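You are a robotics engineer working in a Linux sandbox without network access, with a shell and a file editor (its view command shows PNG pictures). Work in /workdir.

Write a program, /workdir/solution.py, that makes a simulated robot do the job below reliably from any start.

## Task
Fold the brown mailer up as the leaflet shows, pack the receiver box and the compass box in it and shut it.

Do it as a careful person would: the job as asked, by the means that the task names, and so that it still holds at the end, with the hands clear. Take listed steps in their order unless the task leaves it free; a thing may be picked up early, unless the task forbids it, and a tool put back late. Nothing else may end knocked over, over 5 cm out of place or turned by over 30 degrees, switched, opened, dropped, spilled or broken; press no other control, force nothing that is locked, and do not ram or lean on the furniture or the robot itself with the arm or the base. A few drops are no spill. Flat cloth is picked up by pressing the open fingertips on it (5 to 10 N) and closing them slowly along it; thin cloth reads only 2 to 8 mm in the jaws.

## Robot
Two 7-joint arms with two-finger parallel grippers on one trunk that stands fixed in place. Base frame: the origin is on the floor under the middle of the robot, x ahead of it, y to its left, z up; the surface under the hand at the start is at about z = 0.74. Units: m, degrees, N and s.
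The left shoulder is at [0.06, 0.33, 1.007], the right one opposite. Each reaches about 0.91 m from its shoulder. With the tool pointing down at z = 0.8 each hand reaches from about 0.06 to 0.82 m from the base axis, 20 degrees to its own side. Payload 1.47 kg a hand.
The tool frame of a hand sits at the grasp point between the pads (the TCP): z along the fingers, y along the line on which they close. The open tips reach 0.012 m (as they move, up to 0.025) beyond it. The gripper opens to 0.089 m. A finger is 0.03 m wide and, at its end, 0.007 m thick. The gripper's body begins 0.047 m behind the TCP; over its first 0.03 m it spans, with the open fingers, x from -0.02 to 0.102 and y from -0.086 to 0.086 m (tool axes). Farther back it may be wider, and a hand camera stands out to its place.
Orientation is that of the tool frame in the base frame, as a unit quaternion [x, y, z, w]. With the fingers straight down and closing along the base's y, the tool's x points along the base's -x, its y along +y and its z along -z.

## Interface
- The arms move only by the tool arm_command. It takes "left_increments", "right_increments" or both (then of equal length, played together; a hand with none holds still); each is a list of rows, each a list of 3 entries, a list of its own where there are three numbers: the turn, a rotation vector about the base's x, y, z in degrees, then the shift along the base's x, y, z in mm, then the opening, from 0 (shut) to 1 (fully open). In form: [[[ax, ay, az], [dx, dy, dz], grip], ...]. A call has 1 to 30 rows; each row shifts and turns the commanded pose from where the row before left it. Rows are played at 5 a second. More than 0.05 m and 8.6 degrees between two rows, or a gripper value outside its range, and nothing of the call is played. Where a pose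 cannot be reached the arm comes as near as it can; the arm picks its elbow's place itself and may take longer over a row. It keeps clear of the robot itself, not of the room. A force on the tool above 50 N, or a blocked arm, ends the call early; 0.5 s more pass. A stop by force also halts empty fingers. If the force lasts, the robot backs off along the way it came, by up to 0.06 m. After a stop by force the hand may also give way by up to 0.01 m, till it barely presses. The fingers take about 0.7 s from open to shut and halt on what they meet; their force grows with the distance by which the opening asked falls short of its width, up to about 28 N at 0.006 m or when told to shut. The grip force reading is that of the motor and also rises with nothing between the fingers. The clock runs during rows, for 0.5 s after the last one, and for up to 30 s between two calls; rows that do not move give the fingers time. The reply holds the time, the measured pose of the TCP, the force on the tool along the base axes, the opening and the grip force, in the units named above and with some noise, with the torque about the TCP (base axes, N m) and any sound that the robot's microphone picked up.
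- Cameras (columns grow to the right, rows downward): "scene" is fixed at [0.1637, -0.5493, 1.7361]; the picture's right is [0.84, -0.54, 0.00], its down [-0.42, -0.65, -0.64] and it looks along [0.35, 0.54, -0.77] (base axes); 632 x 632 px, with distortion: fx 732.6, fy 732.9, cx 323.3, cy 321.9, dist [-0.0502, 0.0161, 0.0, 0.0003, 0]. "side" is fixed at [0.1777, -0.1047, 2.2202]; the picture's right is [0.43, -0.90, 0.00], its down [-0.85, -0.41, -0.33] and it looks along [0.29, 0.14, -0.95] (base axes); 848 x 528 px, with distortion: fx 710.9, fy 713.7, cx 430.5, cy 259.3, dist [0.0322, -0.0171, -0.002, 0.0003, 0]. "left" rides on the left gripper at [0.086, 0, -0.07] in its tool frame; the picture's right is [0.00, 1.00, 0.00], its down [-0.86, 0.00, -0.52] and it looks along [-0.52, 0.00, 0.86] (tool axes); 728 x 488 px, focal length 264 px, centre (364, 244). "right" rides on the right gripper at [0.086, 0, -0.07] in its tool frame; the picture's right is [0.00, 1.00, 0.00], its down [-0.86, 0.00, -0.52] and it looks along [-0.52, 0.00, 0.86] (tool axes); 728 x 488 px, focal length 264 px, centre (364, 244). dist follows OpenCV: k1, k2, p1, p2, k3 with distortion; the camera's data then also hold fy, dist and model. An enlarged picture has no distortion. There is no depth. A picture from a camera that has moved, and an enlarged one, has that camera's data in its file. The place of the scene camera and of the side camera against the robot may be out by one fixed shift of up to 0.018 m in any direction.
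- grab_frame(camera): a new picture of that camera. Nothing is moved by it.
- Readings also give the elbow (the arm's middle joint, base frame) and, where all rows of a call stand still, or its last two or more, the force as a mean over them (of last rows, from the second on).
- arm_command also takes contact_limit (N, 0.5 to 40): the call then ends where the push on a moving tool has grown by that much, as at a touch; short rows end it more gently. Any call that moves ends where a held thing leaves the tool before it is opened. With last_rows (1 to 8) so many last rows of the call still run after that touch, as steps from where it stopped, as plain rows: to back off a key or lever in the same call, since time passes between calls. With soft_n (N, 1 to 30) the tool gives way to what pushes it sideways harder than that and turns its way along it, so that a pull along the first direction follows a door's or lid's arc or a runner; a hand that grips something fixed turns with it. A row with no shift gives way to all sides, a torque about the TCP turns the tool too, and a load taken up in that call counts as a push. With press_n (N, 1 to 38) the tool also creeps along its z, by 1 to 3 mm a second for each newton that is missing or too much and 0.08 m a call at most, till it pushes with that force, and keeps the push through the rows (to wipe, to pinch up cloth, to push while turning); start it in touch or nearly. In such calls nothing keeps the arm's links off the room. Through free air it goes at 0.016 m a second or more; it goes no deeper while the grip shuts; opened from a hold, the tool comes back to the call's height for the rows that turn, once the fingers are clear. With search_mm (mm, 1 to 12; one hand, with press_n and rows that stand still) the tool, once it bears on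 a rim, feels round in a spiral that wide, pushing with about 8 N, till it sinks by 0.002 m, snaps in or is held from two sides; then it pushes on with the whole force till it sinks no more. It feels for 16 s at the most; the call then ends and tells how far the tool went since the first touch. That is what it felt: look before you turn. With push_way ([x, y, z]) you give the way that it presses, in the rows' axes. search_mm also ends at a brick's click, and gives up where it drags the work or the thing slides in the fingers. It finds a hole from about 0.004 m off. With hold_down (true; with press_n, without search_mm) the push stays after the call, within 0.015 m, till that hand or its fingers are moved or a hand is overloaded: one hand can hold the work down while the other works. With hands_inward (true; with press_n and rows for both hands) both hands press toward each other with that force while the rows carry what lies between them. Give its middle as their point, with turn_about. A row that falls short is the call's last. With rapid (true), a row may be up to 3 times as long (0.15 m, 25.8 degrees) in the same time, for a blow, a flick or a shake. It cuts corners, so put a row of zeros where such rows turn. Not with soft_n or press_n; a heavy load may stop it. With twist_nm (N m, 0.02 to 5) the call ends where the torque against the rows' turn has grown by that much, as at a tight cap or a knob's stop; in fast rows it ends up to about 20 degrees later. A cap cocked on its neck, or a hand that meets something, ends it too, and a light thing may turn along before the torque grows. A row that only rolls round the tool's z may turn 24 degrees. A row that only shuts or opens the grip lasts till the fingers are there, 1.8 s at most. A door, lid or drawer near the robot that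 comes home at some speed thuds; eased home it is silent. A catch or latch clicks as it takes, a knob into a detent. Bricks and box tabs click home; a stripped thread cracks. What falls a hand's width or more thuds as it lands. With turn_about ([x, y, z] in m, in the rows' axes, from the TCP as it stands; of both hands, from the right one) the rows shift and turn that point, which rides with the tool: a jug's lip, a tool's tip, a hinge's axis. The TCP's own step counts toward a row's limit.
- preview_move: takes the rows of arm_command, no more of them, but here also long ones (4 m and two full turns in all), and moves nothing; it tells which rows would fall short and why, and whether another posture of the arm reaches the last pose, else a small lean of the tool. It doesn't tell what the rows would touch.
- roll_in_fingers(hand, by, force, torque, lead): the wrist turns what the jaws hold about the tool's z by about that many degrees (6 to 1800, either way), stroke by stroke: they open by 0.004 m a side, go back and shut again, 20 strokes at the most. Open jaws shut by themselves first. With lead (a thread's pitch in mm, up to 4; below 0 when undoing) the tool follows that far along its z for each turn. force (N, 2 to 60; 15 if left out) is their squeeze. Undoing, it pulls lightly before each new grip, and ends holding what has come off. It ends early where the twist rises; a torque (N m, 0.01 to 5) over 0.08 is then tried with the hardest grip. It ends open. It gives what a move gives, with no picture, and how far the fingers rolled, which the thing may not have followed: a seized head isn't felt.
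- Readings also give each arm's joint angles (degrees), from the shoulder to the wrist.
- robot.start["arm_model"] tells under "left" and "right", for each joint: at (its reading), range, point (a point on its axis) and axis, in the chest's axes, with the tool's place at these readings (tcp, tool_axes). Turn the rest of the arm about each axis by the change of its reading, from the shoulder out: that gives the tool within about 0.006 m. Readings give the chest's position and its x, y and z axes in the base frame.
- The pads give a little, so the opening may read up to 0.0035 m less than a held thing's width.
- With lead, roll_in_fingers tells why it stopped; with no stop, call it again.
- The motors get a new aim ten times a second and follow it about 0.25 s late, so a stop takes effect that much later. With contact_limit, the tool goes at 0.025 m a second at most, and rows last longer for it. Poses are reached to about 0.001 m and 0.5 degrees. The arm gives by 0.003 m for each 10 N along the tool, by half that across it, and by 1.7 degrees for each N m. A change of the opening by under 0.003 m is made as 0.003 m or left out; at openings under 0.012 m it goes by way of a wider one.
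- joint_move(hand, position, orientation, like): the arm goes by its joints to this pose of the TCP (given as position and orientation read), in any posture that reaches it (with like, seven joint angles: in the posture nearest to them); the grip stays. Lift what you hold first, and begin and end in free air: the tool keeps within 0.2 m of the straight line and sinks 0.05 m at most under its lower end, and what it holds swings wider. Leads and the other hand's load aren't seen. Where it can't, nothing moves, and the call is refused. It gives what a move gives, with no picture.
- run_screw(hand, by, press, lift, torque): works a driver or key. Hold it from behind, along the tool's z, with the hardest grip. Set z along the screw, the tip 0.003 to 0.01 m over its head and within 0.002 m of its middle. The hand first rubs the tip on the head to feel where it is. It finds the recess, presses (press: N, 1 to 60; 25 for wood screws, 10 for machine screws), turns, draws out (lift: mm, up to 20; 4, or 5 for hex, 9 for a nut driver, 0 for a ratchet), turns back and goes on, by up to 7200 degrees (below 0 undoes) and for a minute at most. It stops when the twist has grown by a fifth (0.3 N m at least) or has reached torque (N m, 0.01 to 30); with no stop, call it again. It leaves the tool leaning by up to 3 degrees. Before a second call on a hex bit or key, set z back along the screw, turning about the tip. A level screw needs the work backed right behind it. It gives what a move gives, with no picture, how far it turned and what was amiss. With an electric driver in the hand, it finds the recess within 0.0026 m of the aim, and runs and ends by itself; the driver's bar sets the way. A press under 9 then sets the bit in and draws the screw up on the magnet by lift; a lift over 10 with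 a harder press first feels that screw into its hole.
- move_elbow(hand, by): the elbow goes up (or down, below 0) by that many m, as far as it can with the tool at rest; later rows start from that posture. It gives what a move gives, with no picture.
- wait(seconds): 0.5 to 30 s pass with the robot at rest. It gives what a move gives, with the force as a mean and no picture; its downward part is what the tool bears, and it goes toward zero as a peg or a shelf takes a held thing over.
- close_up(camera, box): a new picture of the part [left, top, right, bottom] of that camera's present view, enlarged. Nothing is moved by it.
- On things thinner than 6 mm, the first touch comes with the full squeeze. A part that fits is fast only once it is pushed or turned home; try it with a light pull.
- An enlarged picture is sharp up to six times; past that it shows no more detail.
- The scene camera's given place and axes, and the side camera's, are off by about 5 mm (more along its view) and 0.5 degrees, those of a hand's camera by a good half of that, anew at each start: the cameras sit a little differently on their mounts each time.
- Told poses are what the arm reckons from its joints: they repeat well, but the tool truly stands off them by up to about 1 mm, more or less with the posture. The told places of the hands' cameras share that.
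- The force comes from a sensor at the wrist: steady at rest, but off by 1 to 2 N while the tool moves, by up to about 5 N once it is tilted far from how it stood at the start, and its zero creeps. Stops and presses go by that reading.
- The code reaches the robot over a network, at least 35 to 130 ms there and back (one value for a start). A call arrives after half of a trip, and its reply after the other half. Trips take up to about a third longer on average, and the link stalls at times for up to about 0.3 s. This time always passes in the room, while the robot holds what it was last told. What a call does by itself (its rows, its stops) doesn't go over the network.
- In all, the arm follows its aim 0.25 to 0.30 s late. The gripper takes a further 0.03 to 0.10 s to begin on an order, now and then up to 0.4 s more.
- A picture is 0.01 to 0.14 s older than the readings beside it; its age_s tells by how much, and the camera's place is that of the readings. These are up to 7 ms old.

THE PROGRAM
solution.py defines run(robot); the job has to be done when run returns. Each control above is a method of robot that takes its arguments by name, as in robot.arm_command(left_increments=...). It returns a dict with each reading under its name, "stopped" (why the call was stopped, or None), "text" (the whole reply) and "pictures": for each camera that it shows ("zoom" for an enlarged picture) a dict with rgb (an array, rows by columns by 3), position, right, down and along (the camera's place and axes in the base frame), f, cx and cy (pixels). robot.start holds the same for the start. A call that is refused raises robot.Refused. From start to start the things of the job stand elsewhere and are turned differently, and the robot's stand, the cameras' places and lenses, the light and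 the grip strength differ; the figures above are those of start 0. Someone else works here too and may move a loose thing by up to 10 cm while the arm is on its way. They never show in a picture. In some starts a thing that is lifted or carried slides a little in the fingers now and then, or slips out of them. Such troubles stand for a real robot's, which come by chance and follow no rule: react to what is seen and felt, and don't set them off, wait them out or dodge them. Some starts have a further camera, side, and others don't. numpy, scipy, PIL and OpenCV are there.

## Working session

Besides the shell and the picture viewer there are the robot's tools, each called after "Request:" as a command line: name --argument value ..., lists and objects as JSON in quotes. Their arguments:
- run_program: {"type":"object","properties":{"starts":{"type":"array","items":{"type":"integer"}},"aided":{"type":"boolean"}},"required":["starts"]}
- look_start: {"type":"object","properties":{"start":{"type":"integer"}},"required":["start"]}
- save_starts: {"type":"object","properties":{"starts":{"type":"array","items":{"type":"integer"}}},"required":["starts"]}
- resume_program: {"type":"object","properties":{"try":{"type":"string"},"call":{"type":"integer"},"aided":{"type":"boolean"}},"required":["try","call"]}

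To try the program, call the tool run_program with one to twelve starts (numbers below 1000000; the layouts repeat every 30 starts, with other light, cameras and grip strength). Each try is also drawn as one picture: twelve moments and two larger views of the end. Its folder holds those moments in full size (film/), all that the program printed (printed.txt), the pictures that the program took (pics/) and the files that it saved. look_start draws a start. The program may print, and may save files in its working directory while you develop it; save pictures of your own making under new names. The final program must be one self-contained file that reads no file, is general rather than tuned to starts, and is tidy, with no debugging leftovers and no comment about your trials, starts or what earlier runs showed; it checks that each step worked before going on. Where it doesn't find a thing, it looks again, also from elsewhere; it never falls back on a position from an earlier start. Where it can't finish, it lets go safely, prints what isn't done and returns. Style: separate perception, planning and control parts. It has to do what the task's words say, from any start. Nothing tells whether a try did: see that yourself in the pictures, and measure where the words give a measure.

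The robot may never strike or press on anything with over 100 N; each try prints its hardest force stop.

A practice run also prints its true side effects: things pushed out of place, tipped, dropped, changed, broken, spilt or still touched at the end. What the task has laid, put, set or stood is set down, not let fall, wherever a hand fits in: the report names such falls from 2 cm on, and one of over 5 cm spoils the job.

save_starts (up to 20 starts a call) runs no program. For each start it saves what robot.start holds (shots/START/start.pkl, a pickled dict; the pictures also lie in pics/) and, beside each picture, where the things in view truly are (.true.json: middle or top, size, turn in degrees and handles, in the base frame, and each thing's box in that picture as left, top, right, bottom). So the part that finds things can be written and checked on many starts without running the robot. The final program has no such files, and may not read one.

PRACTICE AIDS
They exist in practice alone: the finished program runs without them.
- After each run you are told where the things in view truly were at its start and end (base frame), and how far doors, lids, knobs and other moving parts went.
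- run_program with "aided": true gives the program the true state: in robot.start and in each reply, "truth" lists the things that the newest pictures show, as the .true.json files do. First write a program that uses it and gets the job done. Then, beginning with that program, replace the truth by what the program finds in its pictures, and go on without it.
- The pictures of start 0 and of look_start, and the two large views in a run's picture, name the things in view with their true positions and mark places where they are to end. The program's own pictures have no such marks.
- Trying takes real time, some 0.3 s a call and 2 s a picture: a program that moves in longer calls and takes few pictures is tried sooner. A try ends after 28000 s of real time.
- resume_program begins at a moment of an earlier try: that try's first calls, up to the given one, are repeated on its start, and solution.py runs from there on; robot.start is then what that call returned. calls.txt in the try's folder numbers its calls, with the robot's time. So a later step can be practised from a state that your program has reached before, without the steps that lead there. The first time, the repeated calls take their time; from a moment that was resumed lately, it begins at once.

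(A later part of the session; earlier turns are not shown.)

```bash
cd /workdir && cat src/e_job.py | head -300
```

```text
# ======================================================================================
# The job
# ======================================================================================

SETTING = 15
TRIES = 6
SLOT = {"receiver": -31.5, "compass": 31.5}


class Job:
    """The steps of the job. Each checks its result, and can be begun anew with free hands."""

    def __init__(self, robot):
        self.arms = Arms(robot)
        self.eyes = Eyes(self.arms)
        self.holding, self.turns = dict.fromkeys(HANDS), dict.fromkeys(HANDS, 0)
        self.start = self.goal = self.site = self.ground = None

    @property
    def mailer(self):
        return self.eyes.mailer.place

    def angle(self, crease):
        return self.eyes.mailer.angles.get(crease, 0)

    def check(self, hand, crease, least, most, inside=False):
        """Looks whether the crease stands between these angles."""
        self.eyes.find_mailer(hand, inside)
        if not least <= self.angle(crease) <= most:
            raise Trouble(f"the {crease} stands at {self.angle(crease):.0f} degrees")

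    def displaced(self):
        return self.site is not None and not self.mailer.near(self.site, 30, 12)

    def locate(self, hand):
        """Looks whether the mailer still lies where it is worked on, and returns the picture."""
        view = self.eyes.find_mailer(hand, inside=self.angle("front") > 60 and not self.angle("back"))
        if self.displaced():
            raise Trouble("the mailer is out of its place")
        return view

    # ---- Getting to the work and away from it

    def place(self, *poses):
        return [self.mailer.pose(pose) for pose in poses]

    def at(self, hand, *poses):
        """Poses planned for the left hand in the mailer's frame, for this hand in the base frame."""
        return self.place(*(mirrored(pose, SIDE[hand]) for pose in poses))

    def enter(self, hand, poses, height=100):
        """Feels its way down to the first of the poses, in a posture that suits them all."""
        self.arms.travel(hand, [shifted(poses[0], UP * height), *poses[::3], poses[-1]], self.eyes.blocks())
        if not self.arms.follow(hand, poses[:1], pace=10, contact_limit=8) and apart(self.arms.aim[hand], poses[0]) > 5:
            raise Trouble(f"the {hand} hand met something on its way down")

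    def rise(self, hand, height=150):
        self.arms.shift(hand, UP * max(1, TABLE + height - self.arms.aim[hand].p[2]))
        self.arms.trail[hand] = []

    def hold_down(self, hand, pose, force):
        self.enter(hand, [shifted(pose, UP * 6)])
        self.arms.tare(hand)
        self.holding[hand] = "press"
        self.arms.move(hand, pose, settle=2)
        self.arms.load(hand, force)
        log('pressing', hand)
        if self.arms.force(hand)[2] < force / 3:
            raise Trouble(f"the {hand} hand found nothing to press on")

    def pinch(self, hand, what, poses, gap, least, most):
        self.enter(hand, [pose._replace(gap=gap) for pose in poses], 90)
        self.holding[hand] = what
        self.arms.pinch(hand, least, most)
        log('pinched ' + what, hand)

    def let_go(self, hand):
        if self.holding[hand] == "press":
            for share in (0.5, 0):
                self.arms.bear(hand, UP * share * self.arms.force(hand)[2])
        elif self.holding[hand]:
            self.arms.grip(hand, max(30, self.arms.pose(hand).gap + 6))
        if self.holding[hand]:
            self.holding[hand] = None
            self.rise(hand)

    def free(self, hand):
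        """Lets go of everything and makes room for this hand."""
        for each in HANDS:
            self.let_go(each)
        self.eyes.stand_by(OTHER[hand])

    def withdraw(self):
        """Takes both hands out of the work, the holding one last."""
        for hand in sorted(HANDS, key=lambda each: bool(self.holding[each])):
            self.arms.retrace(hand)
            self.let_go(hand)
        for hand in HANDS:
            self.eyes.stand_by(hand)

    def hold(self, hand, what):
        """Has this hand alone hold the front wall or its own side wall."""
        if self.holding[hand] == what:
            return
        self.free(hand)
        self.locate(hand)
        if what == "front":
            self.pinch(hand, what, self.at(hand, front_wall_pinch(-45, 25, 83)), 50, 1.5, 5)
            self.eyes.expect({"front": 83})
        else:
            self.pinch(hand, what, self.at(hand, wall_pinch(-25, 30, 20)), 36, 7, 13)
        self.eyes.find_mailer(OTHER[hand])

    def slip_under(self, hand, pose, angle, reach):
        """The other hand rolls the pinched mailer about a line at reach from its middle, so that this hand gets under a flap."""
        arms, holder = self.arms, OTHER[hand]
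        level, side = arms.aim[holder], SIDE[holder]
        arms.move(holder, swung(level, self.mailer.point(X * side * reach), self.mailer.R @ Y * side, angle), pace=5)
        log('tilted', holder)
        arms.move(hand, pose, pace=8)
        log('under', hand)
        if not arms.follow(holder, [level], pace=5, contact_limit=15):
            raise Trouble("the mailer has slid in the fingers")
        log('level', holder, hand)

    # ---- The boxes

    def slide(self, hand, spot, goal):
        """Puts the fingertips on the box that lies at this spot of the mailer's frame, and slides it to the goal."""
        arms = self.arms
        touch, end = self.place(box_touch(spot), shifted(box_touch(spot), goal - spot))
        arms.travel(hand, [shifted(touch, UP * 120), touch, end], self.eyes.blocks())
        arms.tare(hand)
        arms.follow(hand, [touch], pace=6, contact_limit=3)
        self.holding[hand] = "press"
        arms.load(hand, 4)
        log('touching', hand)
        arms.shift(hand, end.p - touch.p, pace=8)
        log('slid box', hand)
        self.let_go(hand)

    def draw_out(self, hand, name):
        """Finds the box, and slides it to where there is room to grip it."""
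        for _ in range(4):
            box = self.eyes.find_box(hand, name)
            if not self.eyes.cramped(box):
                return box
            spot = self.mailer.local(box.origin) * (1, 1, 0)
            goal = vec(SIDE[hand] * LANE, spot[1], 0)
            self.slide(hand, spot, goal)
            self.eyes.boxes[name] = Place(*self.mailer.point((spot + goal) / 2)[:2], box.yaw)
        raise Trouble(f"the {name} box does not come away from the mailer")

    def pick(self, hand, name, ways):
        """Takes the box by its long sides. Returns the hand's poses along the easiest of the ways from where it lies."""
        arms, eyes, width = self.arms, self.eyes, BOX_WIDTH[name]

        def cost(way):
            room = clearance(hand_body(way[0].p, way[0].R), eyes.blocks()[-1])
            return arms.model[hand].posture(way)[0] + 10 * max(0, 30 - room)
        for _ in range(3):
            way = min(([box_grasp(place, width) for place in places] for places in ways(self.draw_out(hand, name))), key=cost)
            arms.travel(hand, [shifted(way[0], UP * 100), *way], eyes.blocks())
            if eyes.still_there(hand, name):
                break
        else:
            raise Trouble(f"the {name} box does not stay where it was seen")
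        arms.grip(hand, width + 26)
        arms.move(hand, way[0]._replace(gap=width + 26), pace=10, contact_limit=8)
        self.holding[hand] = name
        arms.pinch(hand, width - 4, width + 6)
        log('picked ' + name, hand)
        return way[1:]

    def carry(self, hand, name, way):
        for pose in way:
            self.arms.move(hand, pose)
            self.eyes.boxes[name] = Place(*pose.p[:2], self.eyes.boxes[name].yaw)
            if self.arms.pose(hand).gap < BOX_WIDTH[name] - 5:
                self.let_go(hand)
                raise Trouble(f"the {name} box slipped out")

    def set_down(self, hand, pose):
        """Lowers the box till it is borne, and lets go."""
        self.arms.follow(hand, [shifted(pose, -UP * 3)], pace=4, contact_limit=4)
        log('set down', hand)
        if self.arms.pose(hand).p[2] > pose.p[2] + 22:
            raise Trouble("the box met something on its way down")
        self.let_go(hand)

    def park(self, name):
        """Moves the box aside if it lies where the blank has to go."""
        hand = self.eyes.box_hand(name)
        others = [patch(place, -30, 30, -30, 30) for other, place in self.eyes.boxes.items() if other != name]
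        spot = parking_place(self.eyes.table, self.ground + others, self.eyes.boxes[name], hand)
        if spot:
            self.free(hand)
            way = self.pick(hand, name, lambda box: parking_ways(box, spot))
            self.carry(hand, name, way)
            self.set_down(hand, shifted(way[-1], -UP * CARRY_HEIGHT))
            self.eyes.find_box(hand, name)

    def pack(self, name):
        """Puts the box into its half of the mailer, clear of where the wings and the tuck flap go down."""
        hand, slot = self.eyes.box_hand(name), X * SLOT[name]
        for count in range(5):
            self.free(hand)
            spot = spot_inside(self.locate(hand), BOXES[name], self.mailer)
            if spot is None:
                self.carry(hand, name, self.pick(hand, name, lambda box: packing_ways(box, self.mailer, SLOT[name])))
                self.set_down(hand, box_grasp(self.mailer.moved(SLOT[name], 0, -90, CARD), BOX_WIDTH[name]))
            elif np.linalg.norm(spot - slot) < 12 or count > 2:
                return
            else:
                self.hold_down(OTHER[hand], *self.at(OTHER[hand], wall_press()), 12)
                self.slide(hand, spot, slot)
        raise Trouble(f"the {name} box does not lie in the mailer")

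    # ---- The long walls

    def prise_front_wall(self, hand, roll, push=16):
        """Pushes on the front wall's edge with that force and carries it up by friction."""
        arms, holder, back = self.arms, OTHER[hand], self.mailer.R @ Y

        def way(camera):
            return self.at(holder, shifted(edge_lift(0, WALL + 8, camera), UP * 10), edge_lift(20, WALL, camera, roll))
        camera = min((X, -X), key=lambda each: arms.model[hand].posture(way(each))[0])
        self.enter(hand, way(camera))
        arms.tare(hand)
        squeeze, sink = -7.0, -1.0

        def go(*angles):
            poses = [shifted(edge_lift(a, WALL - squeeze, camera, roll), -UP * sink) for a in angles]
            arms.move(hand, *self.at(holder, *poses), pace=3, settle=2)
            log(f'prise {squeeze:.1f} {sink:.1f}', hand, holder)
        for level in (0, 0, 0.3 * push, 0.6 * push, 0.9 * push, push):
            if level:
                arms.bear(holder, UP * 31 + back * level / 2)
                squeeze = max(squeeze, -2) + min(5, (level + arms.force(hand) @ back) / 1.5)
            sink += np.clip((4 - arms.force(hand)[2]) / 2.2, -1, 1.5)
            go(0)
        for a0, a1 in ((0, 10), (10, 22), (22, 35), (35, 52)):
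            if -arms.force(hand) @ back < push / 4:
                break
            squeeze += np.clip((push + arms.force(hand) @ back) / 1.5, -2, 4)
            go(*steps(a0, a1, 3))
        arms.shift(hand, -back * 50, pace=5)
        arms.bear(holder, UP * 24)
        self.rise(hand, 110)
        self.eyes.doubt("front", 40)
        self.eyes.find_mailer(hand)

    def raise_front_wall(self):
        arms, eyes = self.arms, self.eyes
        holder = min(HANDS, key=lambda each: raising_strain(arms.model, self.mailer, each) + 40 * self.turns[each])
        hand = OTHER[holder]
        self.turns[holder] += 1
        eyes.stand_by(hand)
        self.locate(holder)
        self.hold_down(holder, *self.at(holder, blank_press()), 30)
        eyes.find_mailer(hand)
        if np.linalg.norm(self.at(holder, blank_press())[0].p - arms.pose(holder).p) > 12:
            raise Trouble("the blank was moved before it was held")
        for roll in (0, 0.6, 0.3):
            if self.angle("front") < 12:
                self.prise_front_wall(hand, roll)
        if self.angle("front") < 12:
            raise Trouble("the front wall's edge does not come up")
        path = self.at(holder, *front_wall_way())
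        self.enter(hand, path, 70)
        eyes.doubt("front", 100)
        arms.move(hand, *path, pace=6)
        arms.wait(SETTING)
        log('overfolded', hand, holder)
        arms.move(hand, *path[:12:-2], pace=10)
        self.rise(hand)
        self.free("right")
        self.check("right", "front", 70, 100, inside=True)

    def drag(self, goal):
        """Moves the mailer to this place: by its front wall if that stands, else by two fingertips on its base."""
        arms, standing = self.arms, self.angle("front") > 60
        grasp = front_wall_pinch(-30, 0, np.clip(self.angle("front"), 83, 90)) if standing else blank_touch()
        for tolerance in (2, 10):
            if self.mailer.near(goal, tolerance, tolerance):
                break
            hand, path = dragging_way(arms.model, self.mailer, goal, grasp)
            self.eyes.stand_by(OTHER[hand])
            if standing:
                self.pinch(hand, "handle", path, 50, 1.5, 5)
            else:
                self.hold_down(hand, path[0], 10)
                path = [shifted(pose, arms.aim[hand].p - path[0].p) for pose in path]
            arms.move(hand, *path, pace=15)
            self.eyes.mailer, self.site = self.eyes.mailer._replace(place=goal), goal
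            self.let_go(hand)
            self.locate(hand)
        self.site = goal
```

```bash
cd /workdir && sed -n 300,546p src/e_job.py; cat dev/views.py; cat final.sh; ls runs | tail -30
```

```text
        self.site = goal

    def raise_back_wall(self):
        arms, eyes, holder, pusher = self.arms, self.eyes, "right", "left"
        self.hold(holder, "front")
        path = self.at(pusher, shifted(lid_push(10), -X * 50), *(lid_push(a) for a in steps(10, 100, 5)), lid_press(105), lid_press(148))
        self.enter(pusher, path, 90)
        eyes.doubt("back", 100)
        self.slip_under(pusher, path[1], 8, 215)
        self.let_go(holder)
        self.hold_down(holder, *self.at(holder, card_press(-15, 0, vec(-0.7, -0.2, 1))), 20)
        arms.move(pusher, *self.at(pusher, *(lid_push(a) for a in steps(10, 100, 5))), pace=12)
        arms.wait(8)
        log('lid 100', pusher, holder)
        arms.move(pusher, *self.at(pusher, *(lid_push(a) for a in steps(100, 50, 5))), pace=15)
        eyes.expect({"back": 58})
        self.let_go(holder)
        self.hold_down(holder, *self.at(holder, card_press(-172, 0, vec(-0.45, 0, 1), 76)), 22)
        arms.move(pusher, *self.at(pusher, *(lid_push(a) for a in steps(50, 95, 5)), lid_press(105)), pace=10)
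        arms.move(pusher, *self.at(pusher, *(lid_press(a) for a in steps(105, 148, 5))), pace=8)
        arms.wait(SETTING)
        log('set', pusher, holder)
        arms.move(pusher, *self.at(pusher, *(lid_press(a) for a in steps(148, 80, 8)), shifted(lid_press(80), vec(-110, 15, 20))), pace=12)
        eyes.expect({"back": 84, "lid": 0, "left wing": 10, "right wing": 0})
        self.free(holder)
        self.check(holder, "back", 70, 100)

    # ---- The ears and the side walls

    def fold_ear(self, hand, end):
        arms, wall = self.arms, {1: "back", -1: "front"}[end]
        self.hold(OTHER[hand], "front")
        start = shifted(ear_push(end, 0, self.angle(wall)), end * Y * 12)
        path = self.at(hand, shifted(start, -X * 45), start, *(ear_push(end, a, self.angle(wall)) for a in steps(0, 152, 6)))
        self.enter(hand, path, 60)
        ear = f"{hand} {wall} ear"
        self.eyes.doubt(ear, 90)
        arms.move(hand, *path, pace=7, settle=1)
        arms.wait(SETTING)
        log(f'ear {end}', hand, OTHER[hand])
        back = [ear_push(end, a, self.angle(wall)) for a in steps(152, 70, 10)]
        arms.move(hand, *self.at(hand, *back, shifted(back[-1], vec(-50, 0, 20))), pace=10)
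        self.eyes.expect({ear: 90})
        self.check(hand, ear, 60, 110)
        self.eyes.expect({ear: 90}, loose=False)

    def hold_ears(self, hand):
        """Pinches the tips of both ears, with both long walls leaning out alike."""
        self.hold(OTHER[hand], "front")
        lean = np.clip(self.angle("back"), 70, 80)
        self.arms.move(OTHER[hand], *self.at(OTHER[hand], front_wall_pinch(-45, 25, lean)), pace=3)
        self.pinch(hand, "ears", self.at(hand, wall_pinch(1.5, 18, 4)), 40, 1.5, 7)
        self.let_go(OTHER[hand])
        self.eyes.expect({"front": lean})
        self.eyes.find_mailer(OTHER[hand])

    def square_walls(self, hand):
        """Pushes the pinched tips of both ears down, which sets both long walls upright."""
        arms = self.arms
        goal = arms.pose(hand).p - UP * 52 * sin(87.5 - self.angle("back"))
        for step in (8, *[3] * 9):
            arms.steer(hand, goal, step)
            if arms.pose(hand).p[2] - goal[2] < 0.5:
                break
        log(f'square {arms.pose(hand).p - goal}', hand)
        arms.relax(hand)

    def roll_side_wall(self, hand):
        """Raises the side wall and rolls it over the ears."""
        arms, holder = self.arms, OTHER[hand]
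        first, curled = self.angle(holder + " wall") < 80, self.angle(hand + " top") > 0
        if first:
            self.hold_ears(holder)
        else:
            self.hold(holder, "side")
        if curled:
            lift = self.at(hand, shifted(curled_wall_lift(48), vec(-25, 0, 10)), *(curled_wall_lift(a) for a in steps(48, 90, 4)))
            roll = self.at(hand, *(side_wall_roll(a) for a in steps(75, 160, 5)))
        else:
            lift = self.at(hand, shifted(side_wall_lift(20), -X * 40), *(side_wall_lift(a) for a in steps(20, 88, 4)),
                           *(side_wall_roll(a) for a in steps(0, 30, 5)))
            roll = self.at(hand, *(side_wall_roll(a) for a in steps(30, 160, 5)))
        self.enter(hand, lift + roll, 60)
        self.eyes.doubt(hand + " wall", 90)
        if not curled:
            self.slip_under(hand, lift[1], *((7.5, 215) if first else (9, 95)))
        arms.move(hand, *lift[1:], pace=6)
        log('lifted', hand, holder)
        if first:
            self.square_walls(holder)
        self.eyes.expect({hand + " top": 50, hand + " inner": 55}, loose=False)
        arms.move(hand, *roll, pace=5)
        log('roll 160', hand, holder)

    def hook_tabs(self, hand):
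        """Squeezes the inner wall against the ears, easing its tabs over the base, and draws them down into their slots."""
        arms = self.arms
        for height in (19, 23, 26, 29):
            arms.move(hand, *self.at(hand, wall_pinch(-28, height, 0, 6)), settle=4)
            log('squeezed', hand)
            if arms.pose(hand).gap < 10.5:
                break
        arms.move(hand, *self.at(hand, wall_pinch(-28, 4, 0, 6)), pace=1, settle=2)
        log('slid', hand)
        arms.relax(hand)
        arms.grip(hand, 30)
        self.rise(hand, 100)

    def fold_side_wall(self, hand):
        arms, wall = self.arms, hand + " wall"
        arms.clicks = 0
        if self.angle(wall) < 80:
            self.roll_side_wall(hand)
            self.hook_tabs(hand)
        self.eyes.doubt(wall, 90)
        self.check(hand, wall, 84, 96)
        self.eyes.expect({wall: 90, hand + " top": 90, hand + " inner": 90, "front": 89}, loose=False)
        for force in (25, 33):
            self.hold_down(hand, *self.at(hand, wall_top_press()), force)
            self.let_go(hand)
            if arms.clicks >= 2:
                break
        self.eyes.doubt(wall, 90)
        self.check(hand, wall, 86, 94)
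        self.eyes.expect({wall: 90}, loose=False)

    # ---- The lid

    def fold_tuck(self):
        arms, hand = self.arms, "left"
        self.hold(OTHER[hand], "side")
        lid, tuck = self.angle("lid") + self.angle("back") - 90, self.angle("tuck")
        start = tuck_pinch(tuck, lid, 60)
        path = self.at(hand, shifted(start, -X * 70), start, *(tuck_pinch(a, lid) for a in steps(tuck, 110, 6)))
        self.enter(hand, path, 10)
        self.eyes.doubt("tuck", 100)
        arms.move(hand, path[1], pace=12)
        arms.pinch(hand, 1.5, 5)
        arms.move(hand, *path[2:], pace=7)
        arms.wait(SETTING)
        log('tuck set', hand, OTHER[hand])
        arms.move(hand, *self.at(hand, *(tuck_pinch(a, lid) for a in steps(110, 65, 6))), pace=8)
        arms.grip(hand, 30)
        arms.shift(hand, OUTWARD[hand] * 90)
        self.eyes.expect({"tuck": 64})
        self.check(hand, "tuck", 50, 100)

    def fold_wing(self, hand):
        arms = self.arms
        self.hold(OTHER[hand], "side")
        lid = self.angle("lid")
        start = shifted(wing_push(-20, lid), Y * 8)
        path = self.at(hand, shifted(start, -X * 50), start, *(wing_push(a, lid) for a in steps(-20, 152, 6)))
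        self.enter(hand, path, 40)
        self.eyes.doubt(hand + " wing", 90)
        arms.move(hand, *path, pace=7, settle=1)
        arms.wait(SETTING)
        log('wing set', hand, OTHER[hand])
        back = [wing_push(a, lid) for a in steps(152, 70, 10)]
        arms.move(hand, *self.at(hand, *back, shifted(back[-1], -X * 60)), pace=10)
        self.eyes.expect({hand + " wing": 86})
        self.check(hand, hand + " wing", 70, 110)

    def shut(self):
        arms, hand, holder = self.arms, "right", "left"
        self.let_go(holder)
        self.hold_down(holder, *self.at(holder, wall_press()), 12)
        self.locate(hand)
        push = [shifted(lid_shut(0), Y * 15), *(lid_shut(a) for a in steps(0, 55, 5))]
        fold = [lid_shut(55, a) for a in steps(50, 113, 6)]
        lead = [lid_shut(a, 113) for a in steps(55, 71, 3)]
        press = [lid_shut(a, lean=-5) for a in steps(75, 93, 3)]
        self.enter(hand, self.at(hand, *push, *fold, *lead, *press), 70)
        self.eyes.doubt("lid", 96)
        for path in (push, fold + lead, press):
            arms.move(hand, *self.at(hand, *path), pace=5, settle=1)
            log('shutting', hand, holder)
        arms.wait(SETTING)
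        self.rise(hand)
        self.eyes.expect({"lid": 90, "tuck": 90})
        self.free(hand)
        self.check(hand, "lid", 78, 100)

    # ---- The whole

    def plan(self):
        self.eyes.survey()
        table = self.eyes.table
        self.start = raising_place(table, self.arms.model, self.mailer)
        self.goal = folding_place(table, self.start, self.eyes.boxes.values())
        self.ground = blank_ground(self.mailer, self.start) + needed_ground(table, self.start, self.goal)

    def recover(self):
        """Frees the hands, looks how things stand, and puts back what has been moved."""
        self.withdraw()
        if self.goal:
            self.eyes.find_mailer("right", inside=not self.angle("back"))
            for name in BOXES if self.angle("right wall") < 80 else ():
                self.eyes.find_box(self.eyes.box_hand(name), name)
                self.park(name)
            if self.displaced() and self.angle("lid") < 30:
                self.drag(self.site)

    def attempt(self, what, step, recover=True):
        """Does the step, several times if need be; tells whether it has worked."""
        for count in range(TRIES):
            try:
                if count and recover:
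                    self.recover()
                step()
                return True
            except (Trouble, ValueError, cv2.error) as trouble:
                print(f"Trying to {what}: {trouble}.")
                log(f'TROUBLE {trouble}', *HANDS)
        return False

    def steps(self):
        yield "find the things", self.plan
        for name in BOXES:
            yield f"move the {name} box out of the way", partial(self.park, name)
        yield "slide the blank within reach", lambda: self.drag(self.start)
        yield "raise the front wall", self.raise_front_wall
        yield "turn the blank", lambda: self.drag(self.goal)
        yield "raise the back wall", self.raise_back_wall
        yield "move the mailer in from the edge", lambda: self.drag(inner_place(self.eyes.table, self.goal))
        for hand, end in product(HANDS, (1, -1)):
            yield f"fold in a {hand} ear", partial(self.fold_ear, hand, end)
        for hand in HANDS:
            yield f"roll the {hand} side wall", partial(self.fold_side_wall, hand)
        for name in BOXES:
            yield f"pack the {name} box", partial(self.pack, name)
        yield "fold the tuck flap", self.fold_tuck
        for hand in HANDS:
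            yield f"fold the {hand} wing", partial(self.fold_wing, hand)
        yield "shut the lid", self.shut


def run(robot):
    job = Job(robot)
    left_to_do = list(job.steps())
    while left_to_do and job.attempt(*left_to_do[0]):
        del left_to_do[0]
    job.attempt("take the hands clear", job.withdraw, recover=False)
    if left_to_do:
        print("Not done: " + "; ".join(what for what, _ in left_to_do) + ".")
    else:
        print("The mailer is folded, packed and shut.")
import glob,os,json
from PIL import Image
def files(run,hand=''):
    return sorted([f for f in glob.glob(f'/workdir/runs/{run}/pics/*{hand}.png') if 'left' in f or 'right' in f],key=lambda f:int(os.path.basename(f).split('_')[0]))
def load(f):
    d=json.load(open(f[:-4]+'.json')); d['rgb']=np.array(Image.open(f).convert('RGB')); return d
NOBODY=np.array([[0,0,9000,1.]])
#!/bin/bash
# builds the final solution.py from src
cd /workdir; cat src/a_geometry.py src/b_perception.py src/c_plan.py src/d_control.py src/e_job.py | grep -v '^ *log(' > solution.py
python3 -m py_compile solution.py && python3 dev/unused.py solution.py; wc -l solution.py
071_start26
071_start45
072_start0
073_start26
074_start26
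075_start26
076_start60
076_start61
076_start62
076_start63
076_start64
076_start66
076_start67
076_start68
076_start75
076_start79
076_start81
076_start86
077_start100
077_start102
077_start103
077_start104
077_start106
077_start107
077_start108
077_start110
077_start112
077_start113
077_start118
077_start99
```

```bash
cd /workdir && cat src/d_control.py; ls runs/077_start113 runs/077_start113/pics; cat runs/077_start113/printed.txt
```

```text
# ======================================================================================
# Control
# ======================================================================================

class Arms:
    """Moves the hands through poses in the base frame and keeps the newest readings."""

    def __init__(self, robot):
        self.robot, self.reading = robot, robot.start
        self.aim = {hand: self.pose(hand) for hand in HANDS}
        self.zero = {hand: np.zeros(3) for hand in HANDS}
        self.model = {hand: Kinematics(robot.start, hand) for hand in HANDS}
        self.trail = {hand: [] for hand in HANDS}
        self.clicks = 0

    def pose(self, hand):
        r = self.reading
        return Pose(np.array(r[hand + "_position"]) * 1000,
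                    Rotation.from_quat(r[hand + "_orientation"]).as_matrix(), r[hand + "_opening"] * 1000)

    def force(self, hand):
        return self.reading[hand + "_force"] - self.zero[hand]

    def joints(self, hand):
        return np.array(self.reading[hand + "_joint angles"])

    def call(self, name, **arguments):
        try:
            self.reading = getattr(self.robot, name)(**arguments)
        except self.robot.Refused as refusal:
            raise Trouble(f"the robot refused {name}: {refusal}") from None
        self.clicks += sum(line.count("click") for line in self.reading["text"].splitlines() if line.startswith("heard"))

    def body(self, hand):
        return self.model[hand].body(self.joints(hand))

    def picture(self, hand):
        self.wait(0.5)
        return self.robot.grab_frame(camera=hand)["pictures"][hand]

    def resume(self, hand):
        self.aim[hand] = self.pose(hand)._replace(gap=self.aim[hand].gap)

    @staticmethod
    def rows(last, poses, pace):
        """The path cut into steps that are no longer than pace."""
        for goal in poses:
            twist = turn_between(last.R, goal.R)
            count = int(np.ceil(max(np.linalg.norm(goal.p - last.p) / pace, np.linalg.norm(twist) / min(8, pace), 1e-6)))
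            for t in np.arange(1, count + 1) / count:
                yield Pose(last.p + t * (goal.p - last.p), Rotation.from_rotvec(twist * t, degrees=True).as_matrix() @ last.R,
                           last.gap + t * (goal.gap - last.gap))
            last = goal

    @staticmethod
    def increment(old, new):
        return [turn_between(old.R, new.R).round(4).tolist(), (new.p - old.p).round(3).tolist(), float(np.clip(new.gap / JAW, 0, 1))]

    def note(self, hand, poses):
        """Keeps the way that the hand has come, without its loops."""
        trail = self.trail[hand]
        for pose in poses:
            met = next((i for i, old in enumerate(trail) if np.abs(old.p - pose.p).max() < 6 and apart(old, pose) < 6), None)
            trail[:] = trail + [pose] if met is None else trail[:met + 1]

    def follow(self, hand, poses, pace=25, settle=0, **options):
        """Plays the path; tells whether it was played to its end."""
        rows = list(self.rows(self.aim[hand], poses, pace))
        rows += rows[-1:] * settle
        while rows:
            batch, rows, borne = [self.aim[hand], *rows[:30]], rows[30:], self.force(OTHER[hand])
            increments = [self.increment(old, new) for old, new in zip(batch, batch[1:])]
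            self.call("arm_command", **{hand + "_increments": increments}, **options)
            self.aim[hand], stop = batch[-1], self.reading["stopped"] or ""
            if not stop and "out of reach" not in self.reading["text"]:
                self.note(hand, batch)
                continue
            reached = int(np.argmin([apart(pose, self.pose(hand)._replace(gap=pose.gap)) for pose in batch]))
            self.note(hand, batch[:reached + 1])
            self.aim[hand] = batch[reached]
            self.resume(hand)
            if "passed its limit" in stop:
                self.resume(OTHER[hand])
            elif stop and borne[2] - self.force(OTHER[hand])[2] > 5:
                # A stop also takes the push off the hand that holds the work down.
                self.resume(OTHER[hand])
                self.load(OTHER[hand], borne[2])
            if "held thing left" not in stop:
                return False
            rows = list(self.rows(self.aim[hand], batch[max(reached, 1):] + rows, pace))
        return True

    def retrace(self, hand):
        """Goes back the way that the hand has come since it was last clear."""
        way = self.trail[hand][::-1]
        self.follow(hand, way, pace=8)
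        self.trail[hand] = []

    def move(self, hand, *poses, **options):
        if not self.follow(hand, poses, **options):
            raise Trouble(f"the {hand} hand was stopped: {self.reading['stopped'] or 'out of reach'}")

    def shift(self, hand, by, **options):
        self.move(hand, shifted(self.aim[hand], by), **options)

    def grip(self, hand, gap):
        self.move(hand, self.aim[hand]._replace(gap=gap), settle=2)

    def pinch(self, hand, least, most):
        """Shuts the jaws on something whose thickness lies between these."""
        self.grip(hand, 0)
        if not least <= self.pose(hand).gap <= most:
            raise Trouble(f"the {hand} jaws shut to {self.pose(hand).gap:.1f} mm")

    def travel(self, hand, poses, blocks):
        """Goes by the joints, round the blocks, to the first pose, in a posture that suits all of them."""
        model, goal = self.model[hand], poses[0]
        _, q = model.posture(poses)
        if q is None:
            raise Trouble(f"the {hand} arm cannot reach")
        here = self.aim[hand]
        for away, end in model.detours(here, self.joints(hand), goal, q, blocks, self.body(OTHER[hand])):
            if apart(self.aim[hand], shifted(here, away)) > 1 and not self.follow(hand, [shifted(here, away)], pace=45):
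                continue
            if abs(goal.gap - self.aim[hand].gap) > 1:
                self.grip(hand, goal.gap)
                here = here._replace(gap=goal.gap)
            try:
                self.call("joint_move", hand=hand, position=((goal.p + away) / 1000).tolist(),
                          orientation=Rotation.from_matrix(goal.R).as_quat().tolist(), like=end.tolist())
            except Trouble:
                log('refused')
                continue
            self.resume(hand)
            self.trail[hand] = []
            if self.reading["stopped"]:
                break
            if apart(self.aim[hand], goal) > 2:
                self.move(hand, goal, pace=45)
            self.trail[hand] = []
            return
        raise Trouble(f"the {hand} arm found no free way")

    def tare(self, hand):
        self.move(hand, self.aim[hand], settle=2)
        self.zero[hand] = self.zero[hand] + self.force(hand)

    def bear(self, hand, force):
        """One step toward feeling this force on the tool."""
        self.shift(hand, (self.force(hand) - force) * vec(0.5, 0.5, 0.45), pace=2, settle=2)

    def load(self, hand, force):
        """Bears down with this force, step by step, so that what lies under the tool is not dragged along."""
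        for level in (*steps(0, force, 7)[1:], force):
            self.bear(hand, UP * level)

    def steer(self, hand, point, step):
        """One step toward having the tool truly at the point, whatever the arm gives."""
        self.shift(hand, np.clip(point - self.pose(hand).p, -step, step), pace=2, settle=2)

    def relax(self, hand):
        """Takes the load off the arm where it stands."""
        self.move(hand, shifted(self.pose(hand), -UP)._replace(gap=self.aim[hand].gap), pace=4, settle=1)

    def wait(self, seconds):
        self.call("wait", seconds=seconds)


class Eyes:
    """Takes the hands' cameras to where they see, and keeps what is known of the things."""

    def __init__(self, arms):
        self.arms, self.cameras = arms, {hand: Camera() for hand in HANDS}
        self.table, self.mailer, self.boxes = None, None, {}
        self.loose, self.unsure = set(), {}

    def blocks(self):
        """What a travelling arm has to keep clear of."""
        blocks = [Block(Place(0, 0, 0), vec(300, -2000, -50), vec(2000, 2000, 0))]
        if self.mailer:
            height = 225 if self.mailer.angles.get("back") else 65
            blocks.append(Block(self.mailer.place, vec(-140, -70, 0), vec(140, 75, height)))
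        return blocks

    def expect(self, angles, loose=True):
        """Notes creases that have been folded; the loose ones are measured anew at each look."""
        self.mailer = self.mailer._replace(angles={**self.mailer.angles, **angles})
        self.loose = self.loose | set(angles) if loose else self.loose - set(angles)

    def doubt(self, crease, most=130):
        """Notes a crease that may stand at any angle up to most till the next look."""
        self.unsure[crease] = steps(most, 0, 6)

    def stand_by(self, hand):
        pose = Pose(vec(420, 0, TABLE + 260) + OUTWARD[hand] * 400, aimed(UP, X), 0.0)
        if np.linalg.norm(self.arms.aim[hand].p - pose.p) > 20:
            self.arms.travel(hand, [pose], self.blocks())

    def view(self, hand, eye=None, target=None, up=X):
        """A picture from eye, or from where the hand is."""
        if eye is not None:
            self.arms.travel(hand, [viewpoint(eye, target, up)], self.blocks())
        return View(self.arms.picture(hand), self.cameras[hand], self.arms.body(OTHER[hand]))

    def overviews(self):
        """More and more pictures of the whole table."""
        views = []
        for ahead, aside in ((540, 240), (460, 170), (580, 340)):
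            for hand in HANDS:
                spot = vec(ahead, 0, TABLE) + OUTWARD[hand] * aside
                views.append(self.view(hand, spot + UP * 450, spot - OUTWARD[hand] * 70))
            self.table = self.table or Table(views)
            yield [view.confined(self.table.edge) for view in views]

    def seek(self, what, shape, size, *known):
        """Looks for the thing over the whole table, in known pictures first. Returns its state and the pictures."""
        for views in chain(known, self.overviews()):
            fit = search_table(views, shape, size)
            log('seek ' + what, fit)
            if fit.share > 0.4 and fit.found > 20:
                return fit.state, views
        raise Trouble(f"the {what} was not found")

    def survey(self):
        """Finds the table's edge and the blank, sets the cameras right by the blank, and finds the boxes."""
        self.mailer, views = self.seek("blank", MAILER, 240)
        middle = self.mailer.place.point((0, 50, 0))
        for hand in HANDS:
            out = OUTWARD[hand]
            self.stand_by(OTHER[hand])
            views.append(self.view(hand, middle + out * 90 + UP * 330, middle + out * 70, unit(X * 0.2 - out)))
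            views.append(self.view(hand, middle - X * 30 + out * 40 + UP * 300, middle - X * 60, unit(X + out * 0.6)))
        fit = fit_outline([view.confined(self.table.edge) for view in views], MAILER, self.mailer, calibrate=True)
        log('calibrated', fit)
        boxes = {name: self.seek(name + " box", shape, 50, views)[0] for name, shape in BOXES.items()}
        self.mailer, self.boxes = fit.state, {name: state.place for name, state in boxes.items()}
        self.table.clear([(MAILER, self.mailer), *((BOXES[name], state) for name, state in boxes.items())])

    def find_mailer(self, hand, inside=False):
        """Measures the mailer's place and its loose creases, and returns the picture.
        With inside, the look is from behind the front wall."""
        for eye, target in MAILER_LOOKS:
            mirror, back = vec(1, OUTWARD[hand][1], 1), self.mailer.place.R @ Y
            origin = self.mailer.place.origin + back * inside * max(0, 10 - (eye * mirror) @ back)
            views = [self.view(hand, origin + eye * mirror, origin + target * mirror).confined(self.table.edge)]
            for moved in (False, True):
                state = search_mailer(views, self.mailer) if moved else self.mailer
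                for name in MAILER.panels:
                    if name in self.unsure or name in self.loose & {"front", "back"}:
                        angles = self.unsure.get(name, state.angles.get(name, 0) + vec(0, 4, -4, 8, -8, 12, -12, 16, -16))
                        state = state._replace(angles={**state.angles, name: search_angle(views, MAILER, state, name, angles)})
                fit = fit_outline(views, MAILER, state, sorted(self.loose | set(self.unsure)))
                log('look', fit, hand, views)
                if fit.share > 0.7 and fit.found > 50:
                    self.mailer, self.loose, self.unsure = fit.state, self.loose | set(self.unsure), {}
                    return views[0]
        raise Trouble("the mailer was not found")

    def box_hand(self, name):
        """The hand on whose side of the mailer the box lies."""
        return "left" if self.boxes[name].y > self.mailer.place.y else "right"

    def cramped(self, box):
        """Whether the open hand would meet the standing lid or a wall at this place."""
        return "back" in self.mailer.angles and clearance(np.array([[*box.origin, 100]]), self.blocks()[-1]) < 0

    def find_box(self, hand, name):
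        """Looks at the box from close by; if it has gone, over the whole table first.
        Next to the mailer it may lean or be half hidden."""
        for count, offset in enumerate((vec(-30, 0, 290), vec(-30, 0, 290), OUTWARD[hand] * 90 + UP * 280)):
            if count == 1:
                self.boxes[name] = self.seek(name + " box", BOXES[name], 50)[0].place
                self.stand_by(OTHER[hand])
            spot = self.boxes[name].origin
            view = self.view(hand, spot + offset, spot - X * 60).confined(self.table.edge)
            fit = search_box([view], BOXES[name], self.boxes[name], 120)
            log(name, fit)
            if fit.share > 0.6 and fit.found > 20 or self.cramped(fit.state.place) and fit.found > 10:
                self.boxes[name] = fit.state.place
                return fit.state.place
        raise Trouble(f"the {name} box was not found")

    def still_there(self, hand, name):
        """Looks from where the hand is whether the box lies where it was found."""
        fit = fit_outline([self.view(hand)], BOXES[name], State(self.boxes[name], {}))
        log(name, fit)
        return fit.share > 0.35 and fit.found > 12 and fit.state.place.near(self.boxes[name], 6, 6)
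runs/077_start113:
calls.txt
film
film.png
pics
printed.txt
solution.py

runs/077_start113/pics:
000_left.json
000_left.png
000_right.json
000_right.png
000_scene.json
000_scene.png
000_side.json
000_side.png
005_left.json
005_left.png
010_right.json
010_right.png
015_left.json
015_left.png
019_left.json
019_left.png
024_right.json
024_right.png
028_right.json
028_right.png
032_left.json
032_left.png
035_right.json
035_right.png
039_left.json
039_left.png
042_right.json
042_right.png
046_left.json
046_left.png
049_right.json
049_right.png
055_left.json
055_left.png
059_right.json
059_right.png
064_left.json
064_left.png
068_left.json
068_left.png
073_right.json
073_right.png
077_right.json
077_right.png
081_left.json
081_left.png
084_right.json
084_right.png
088_left.json
088_left.png
091_right.json
091_right.png
095_left.json
095_left.png
098_right.json
098_right.png
104_left.json
104_left.png
107_right.json
107_right.png
112_left.json
112_left.png
116_left.json
116_left.png
120_right.json
120_right.png
124_right.json
124_right.png
127_left.json
127_left.png
131_right.json
131_right.png
134_left.json
134_left.png
137_right.json
137_right.png
141_left.json
141_left.png
144_right.json
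144_right.png
150_left.json
150_left.png
153_right.json
153_right.png
158_left.json
158_left.png
161_left.json
161_left.png
166_right.json
166_right.png
169_right.json
169_right.png
173_left.json
173_left.png
176_right.json
176_right.png
179_left.json
179_left.png
182_right.json
182_right.png
186_left.json
186_left.png
189_right.json
189_right.png
195_left.json
195_left.png
198_right.json
198_right.png
202_left.json
202_left.png
206_left.json
206_left.png
210_right.json
210_right.png
213_right.json
213_right.png
217_left.json
217_left.png
220_right.json
220_right.png
223_left.json
223_left.png
226_right.json
226_right.png
229_left.json
229_left.png
233_right.json
233_right.png
238_left.json
238_left.png
241_right.json
241_right.png
246_left.json
246_left.png
249_left.json
249_left.png
254_right.json
254_right.png
257_right.json
257_right.png
260_left.json
260_left.png
263_right.json
263_right.png
267_left.json
267_left.png
270_right.json
270_right.png
273_left.json
273_left.png
276_right.json
276_right.png
Trying to find the things: the compass box was not found.
Trying to find the things: the compass box was not found.
Trying to find the things: the compass box was not found.
Trying to find the things: the compass box was not found.
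Trying to find the things: the compass box was not found.
Trying to find the things: the compass box was not found.
Not done: find the things; move the receiver box out of the way; move the compass box out of the way; slide the blank within reach; raise the front wall; turn the blank; raise the back wall; move the mailer in from the edge; fold in a left ear; fold in a left ear; fold in a right ear; fold in a right ear; roll the left side wall; roll the right side wall; pack the receiver box; pack the compass box; fold the tuck flap; fold the left wing; fold the right wing; shut the lid.
```

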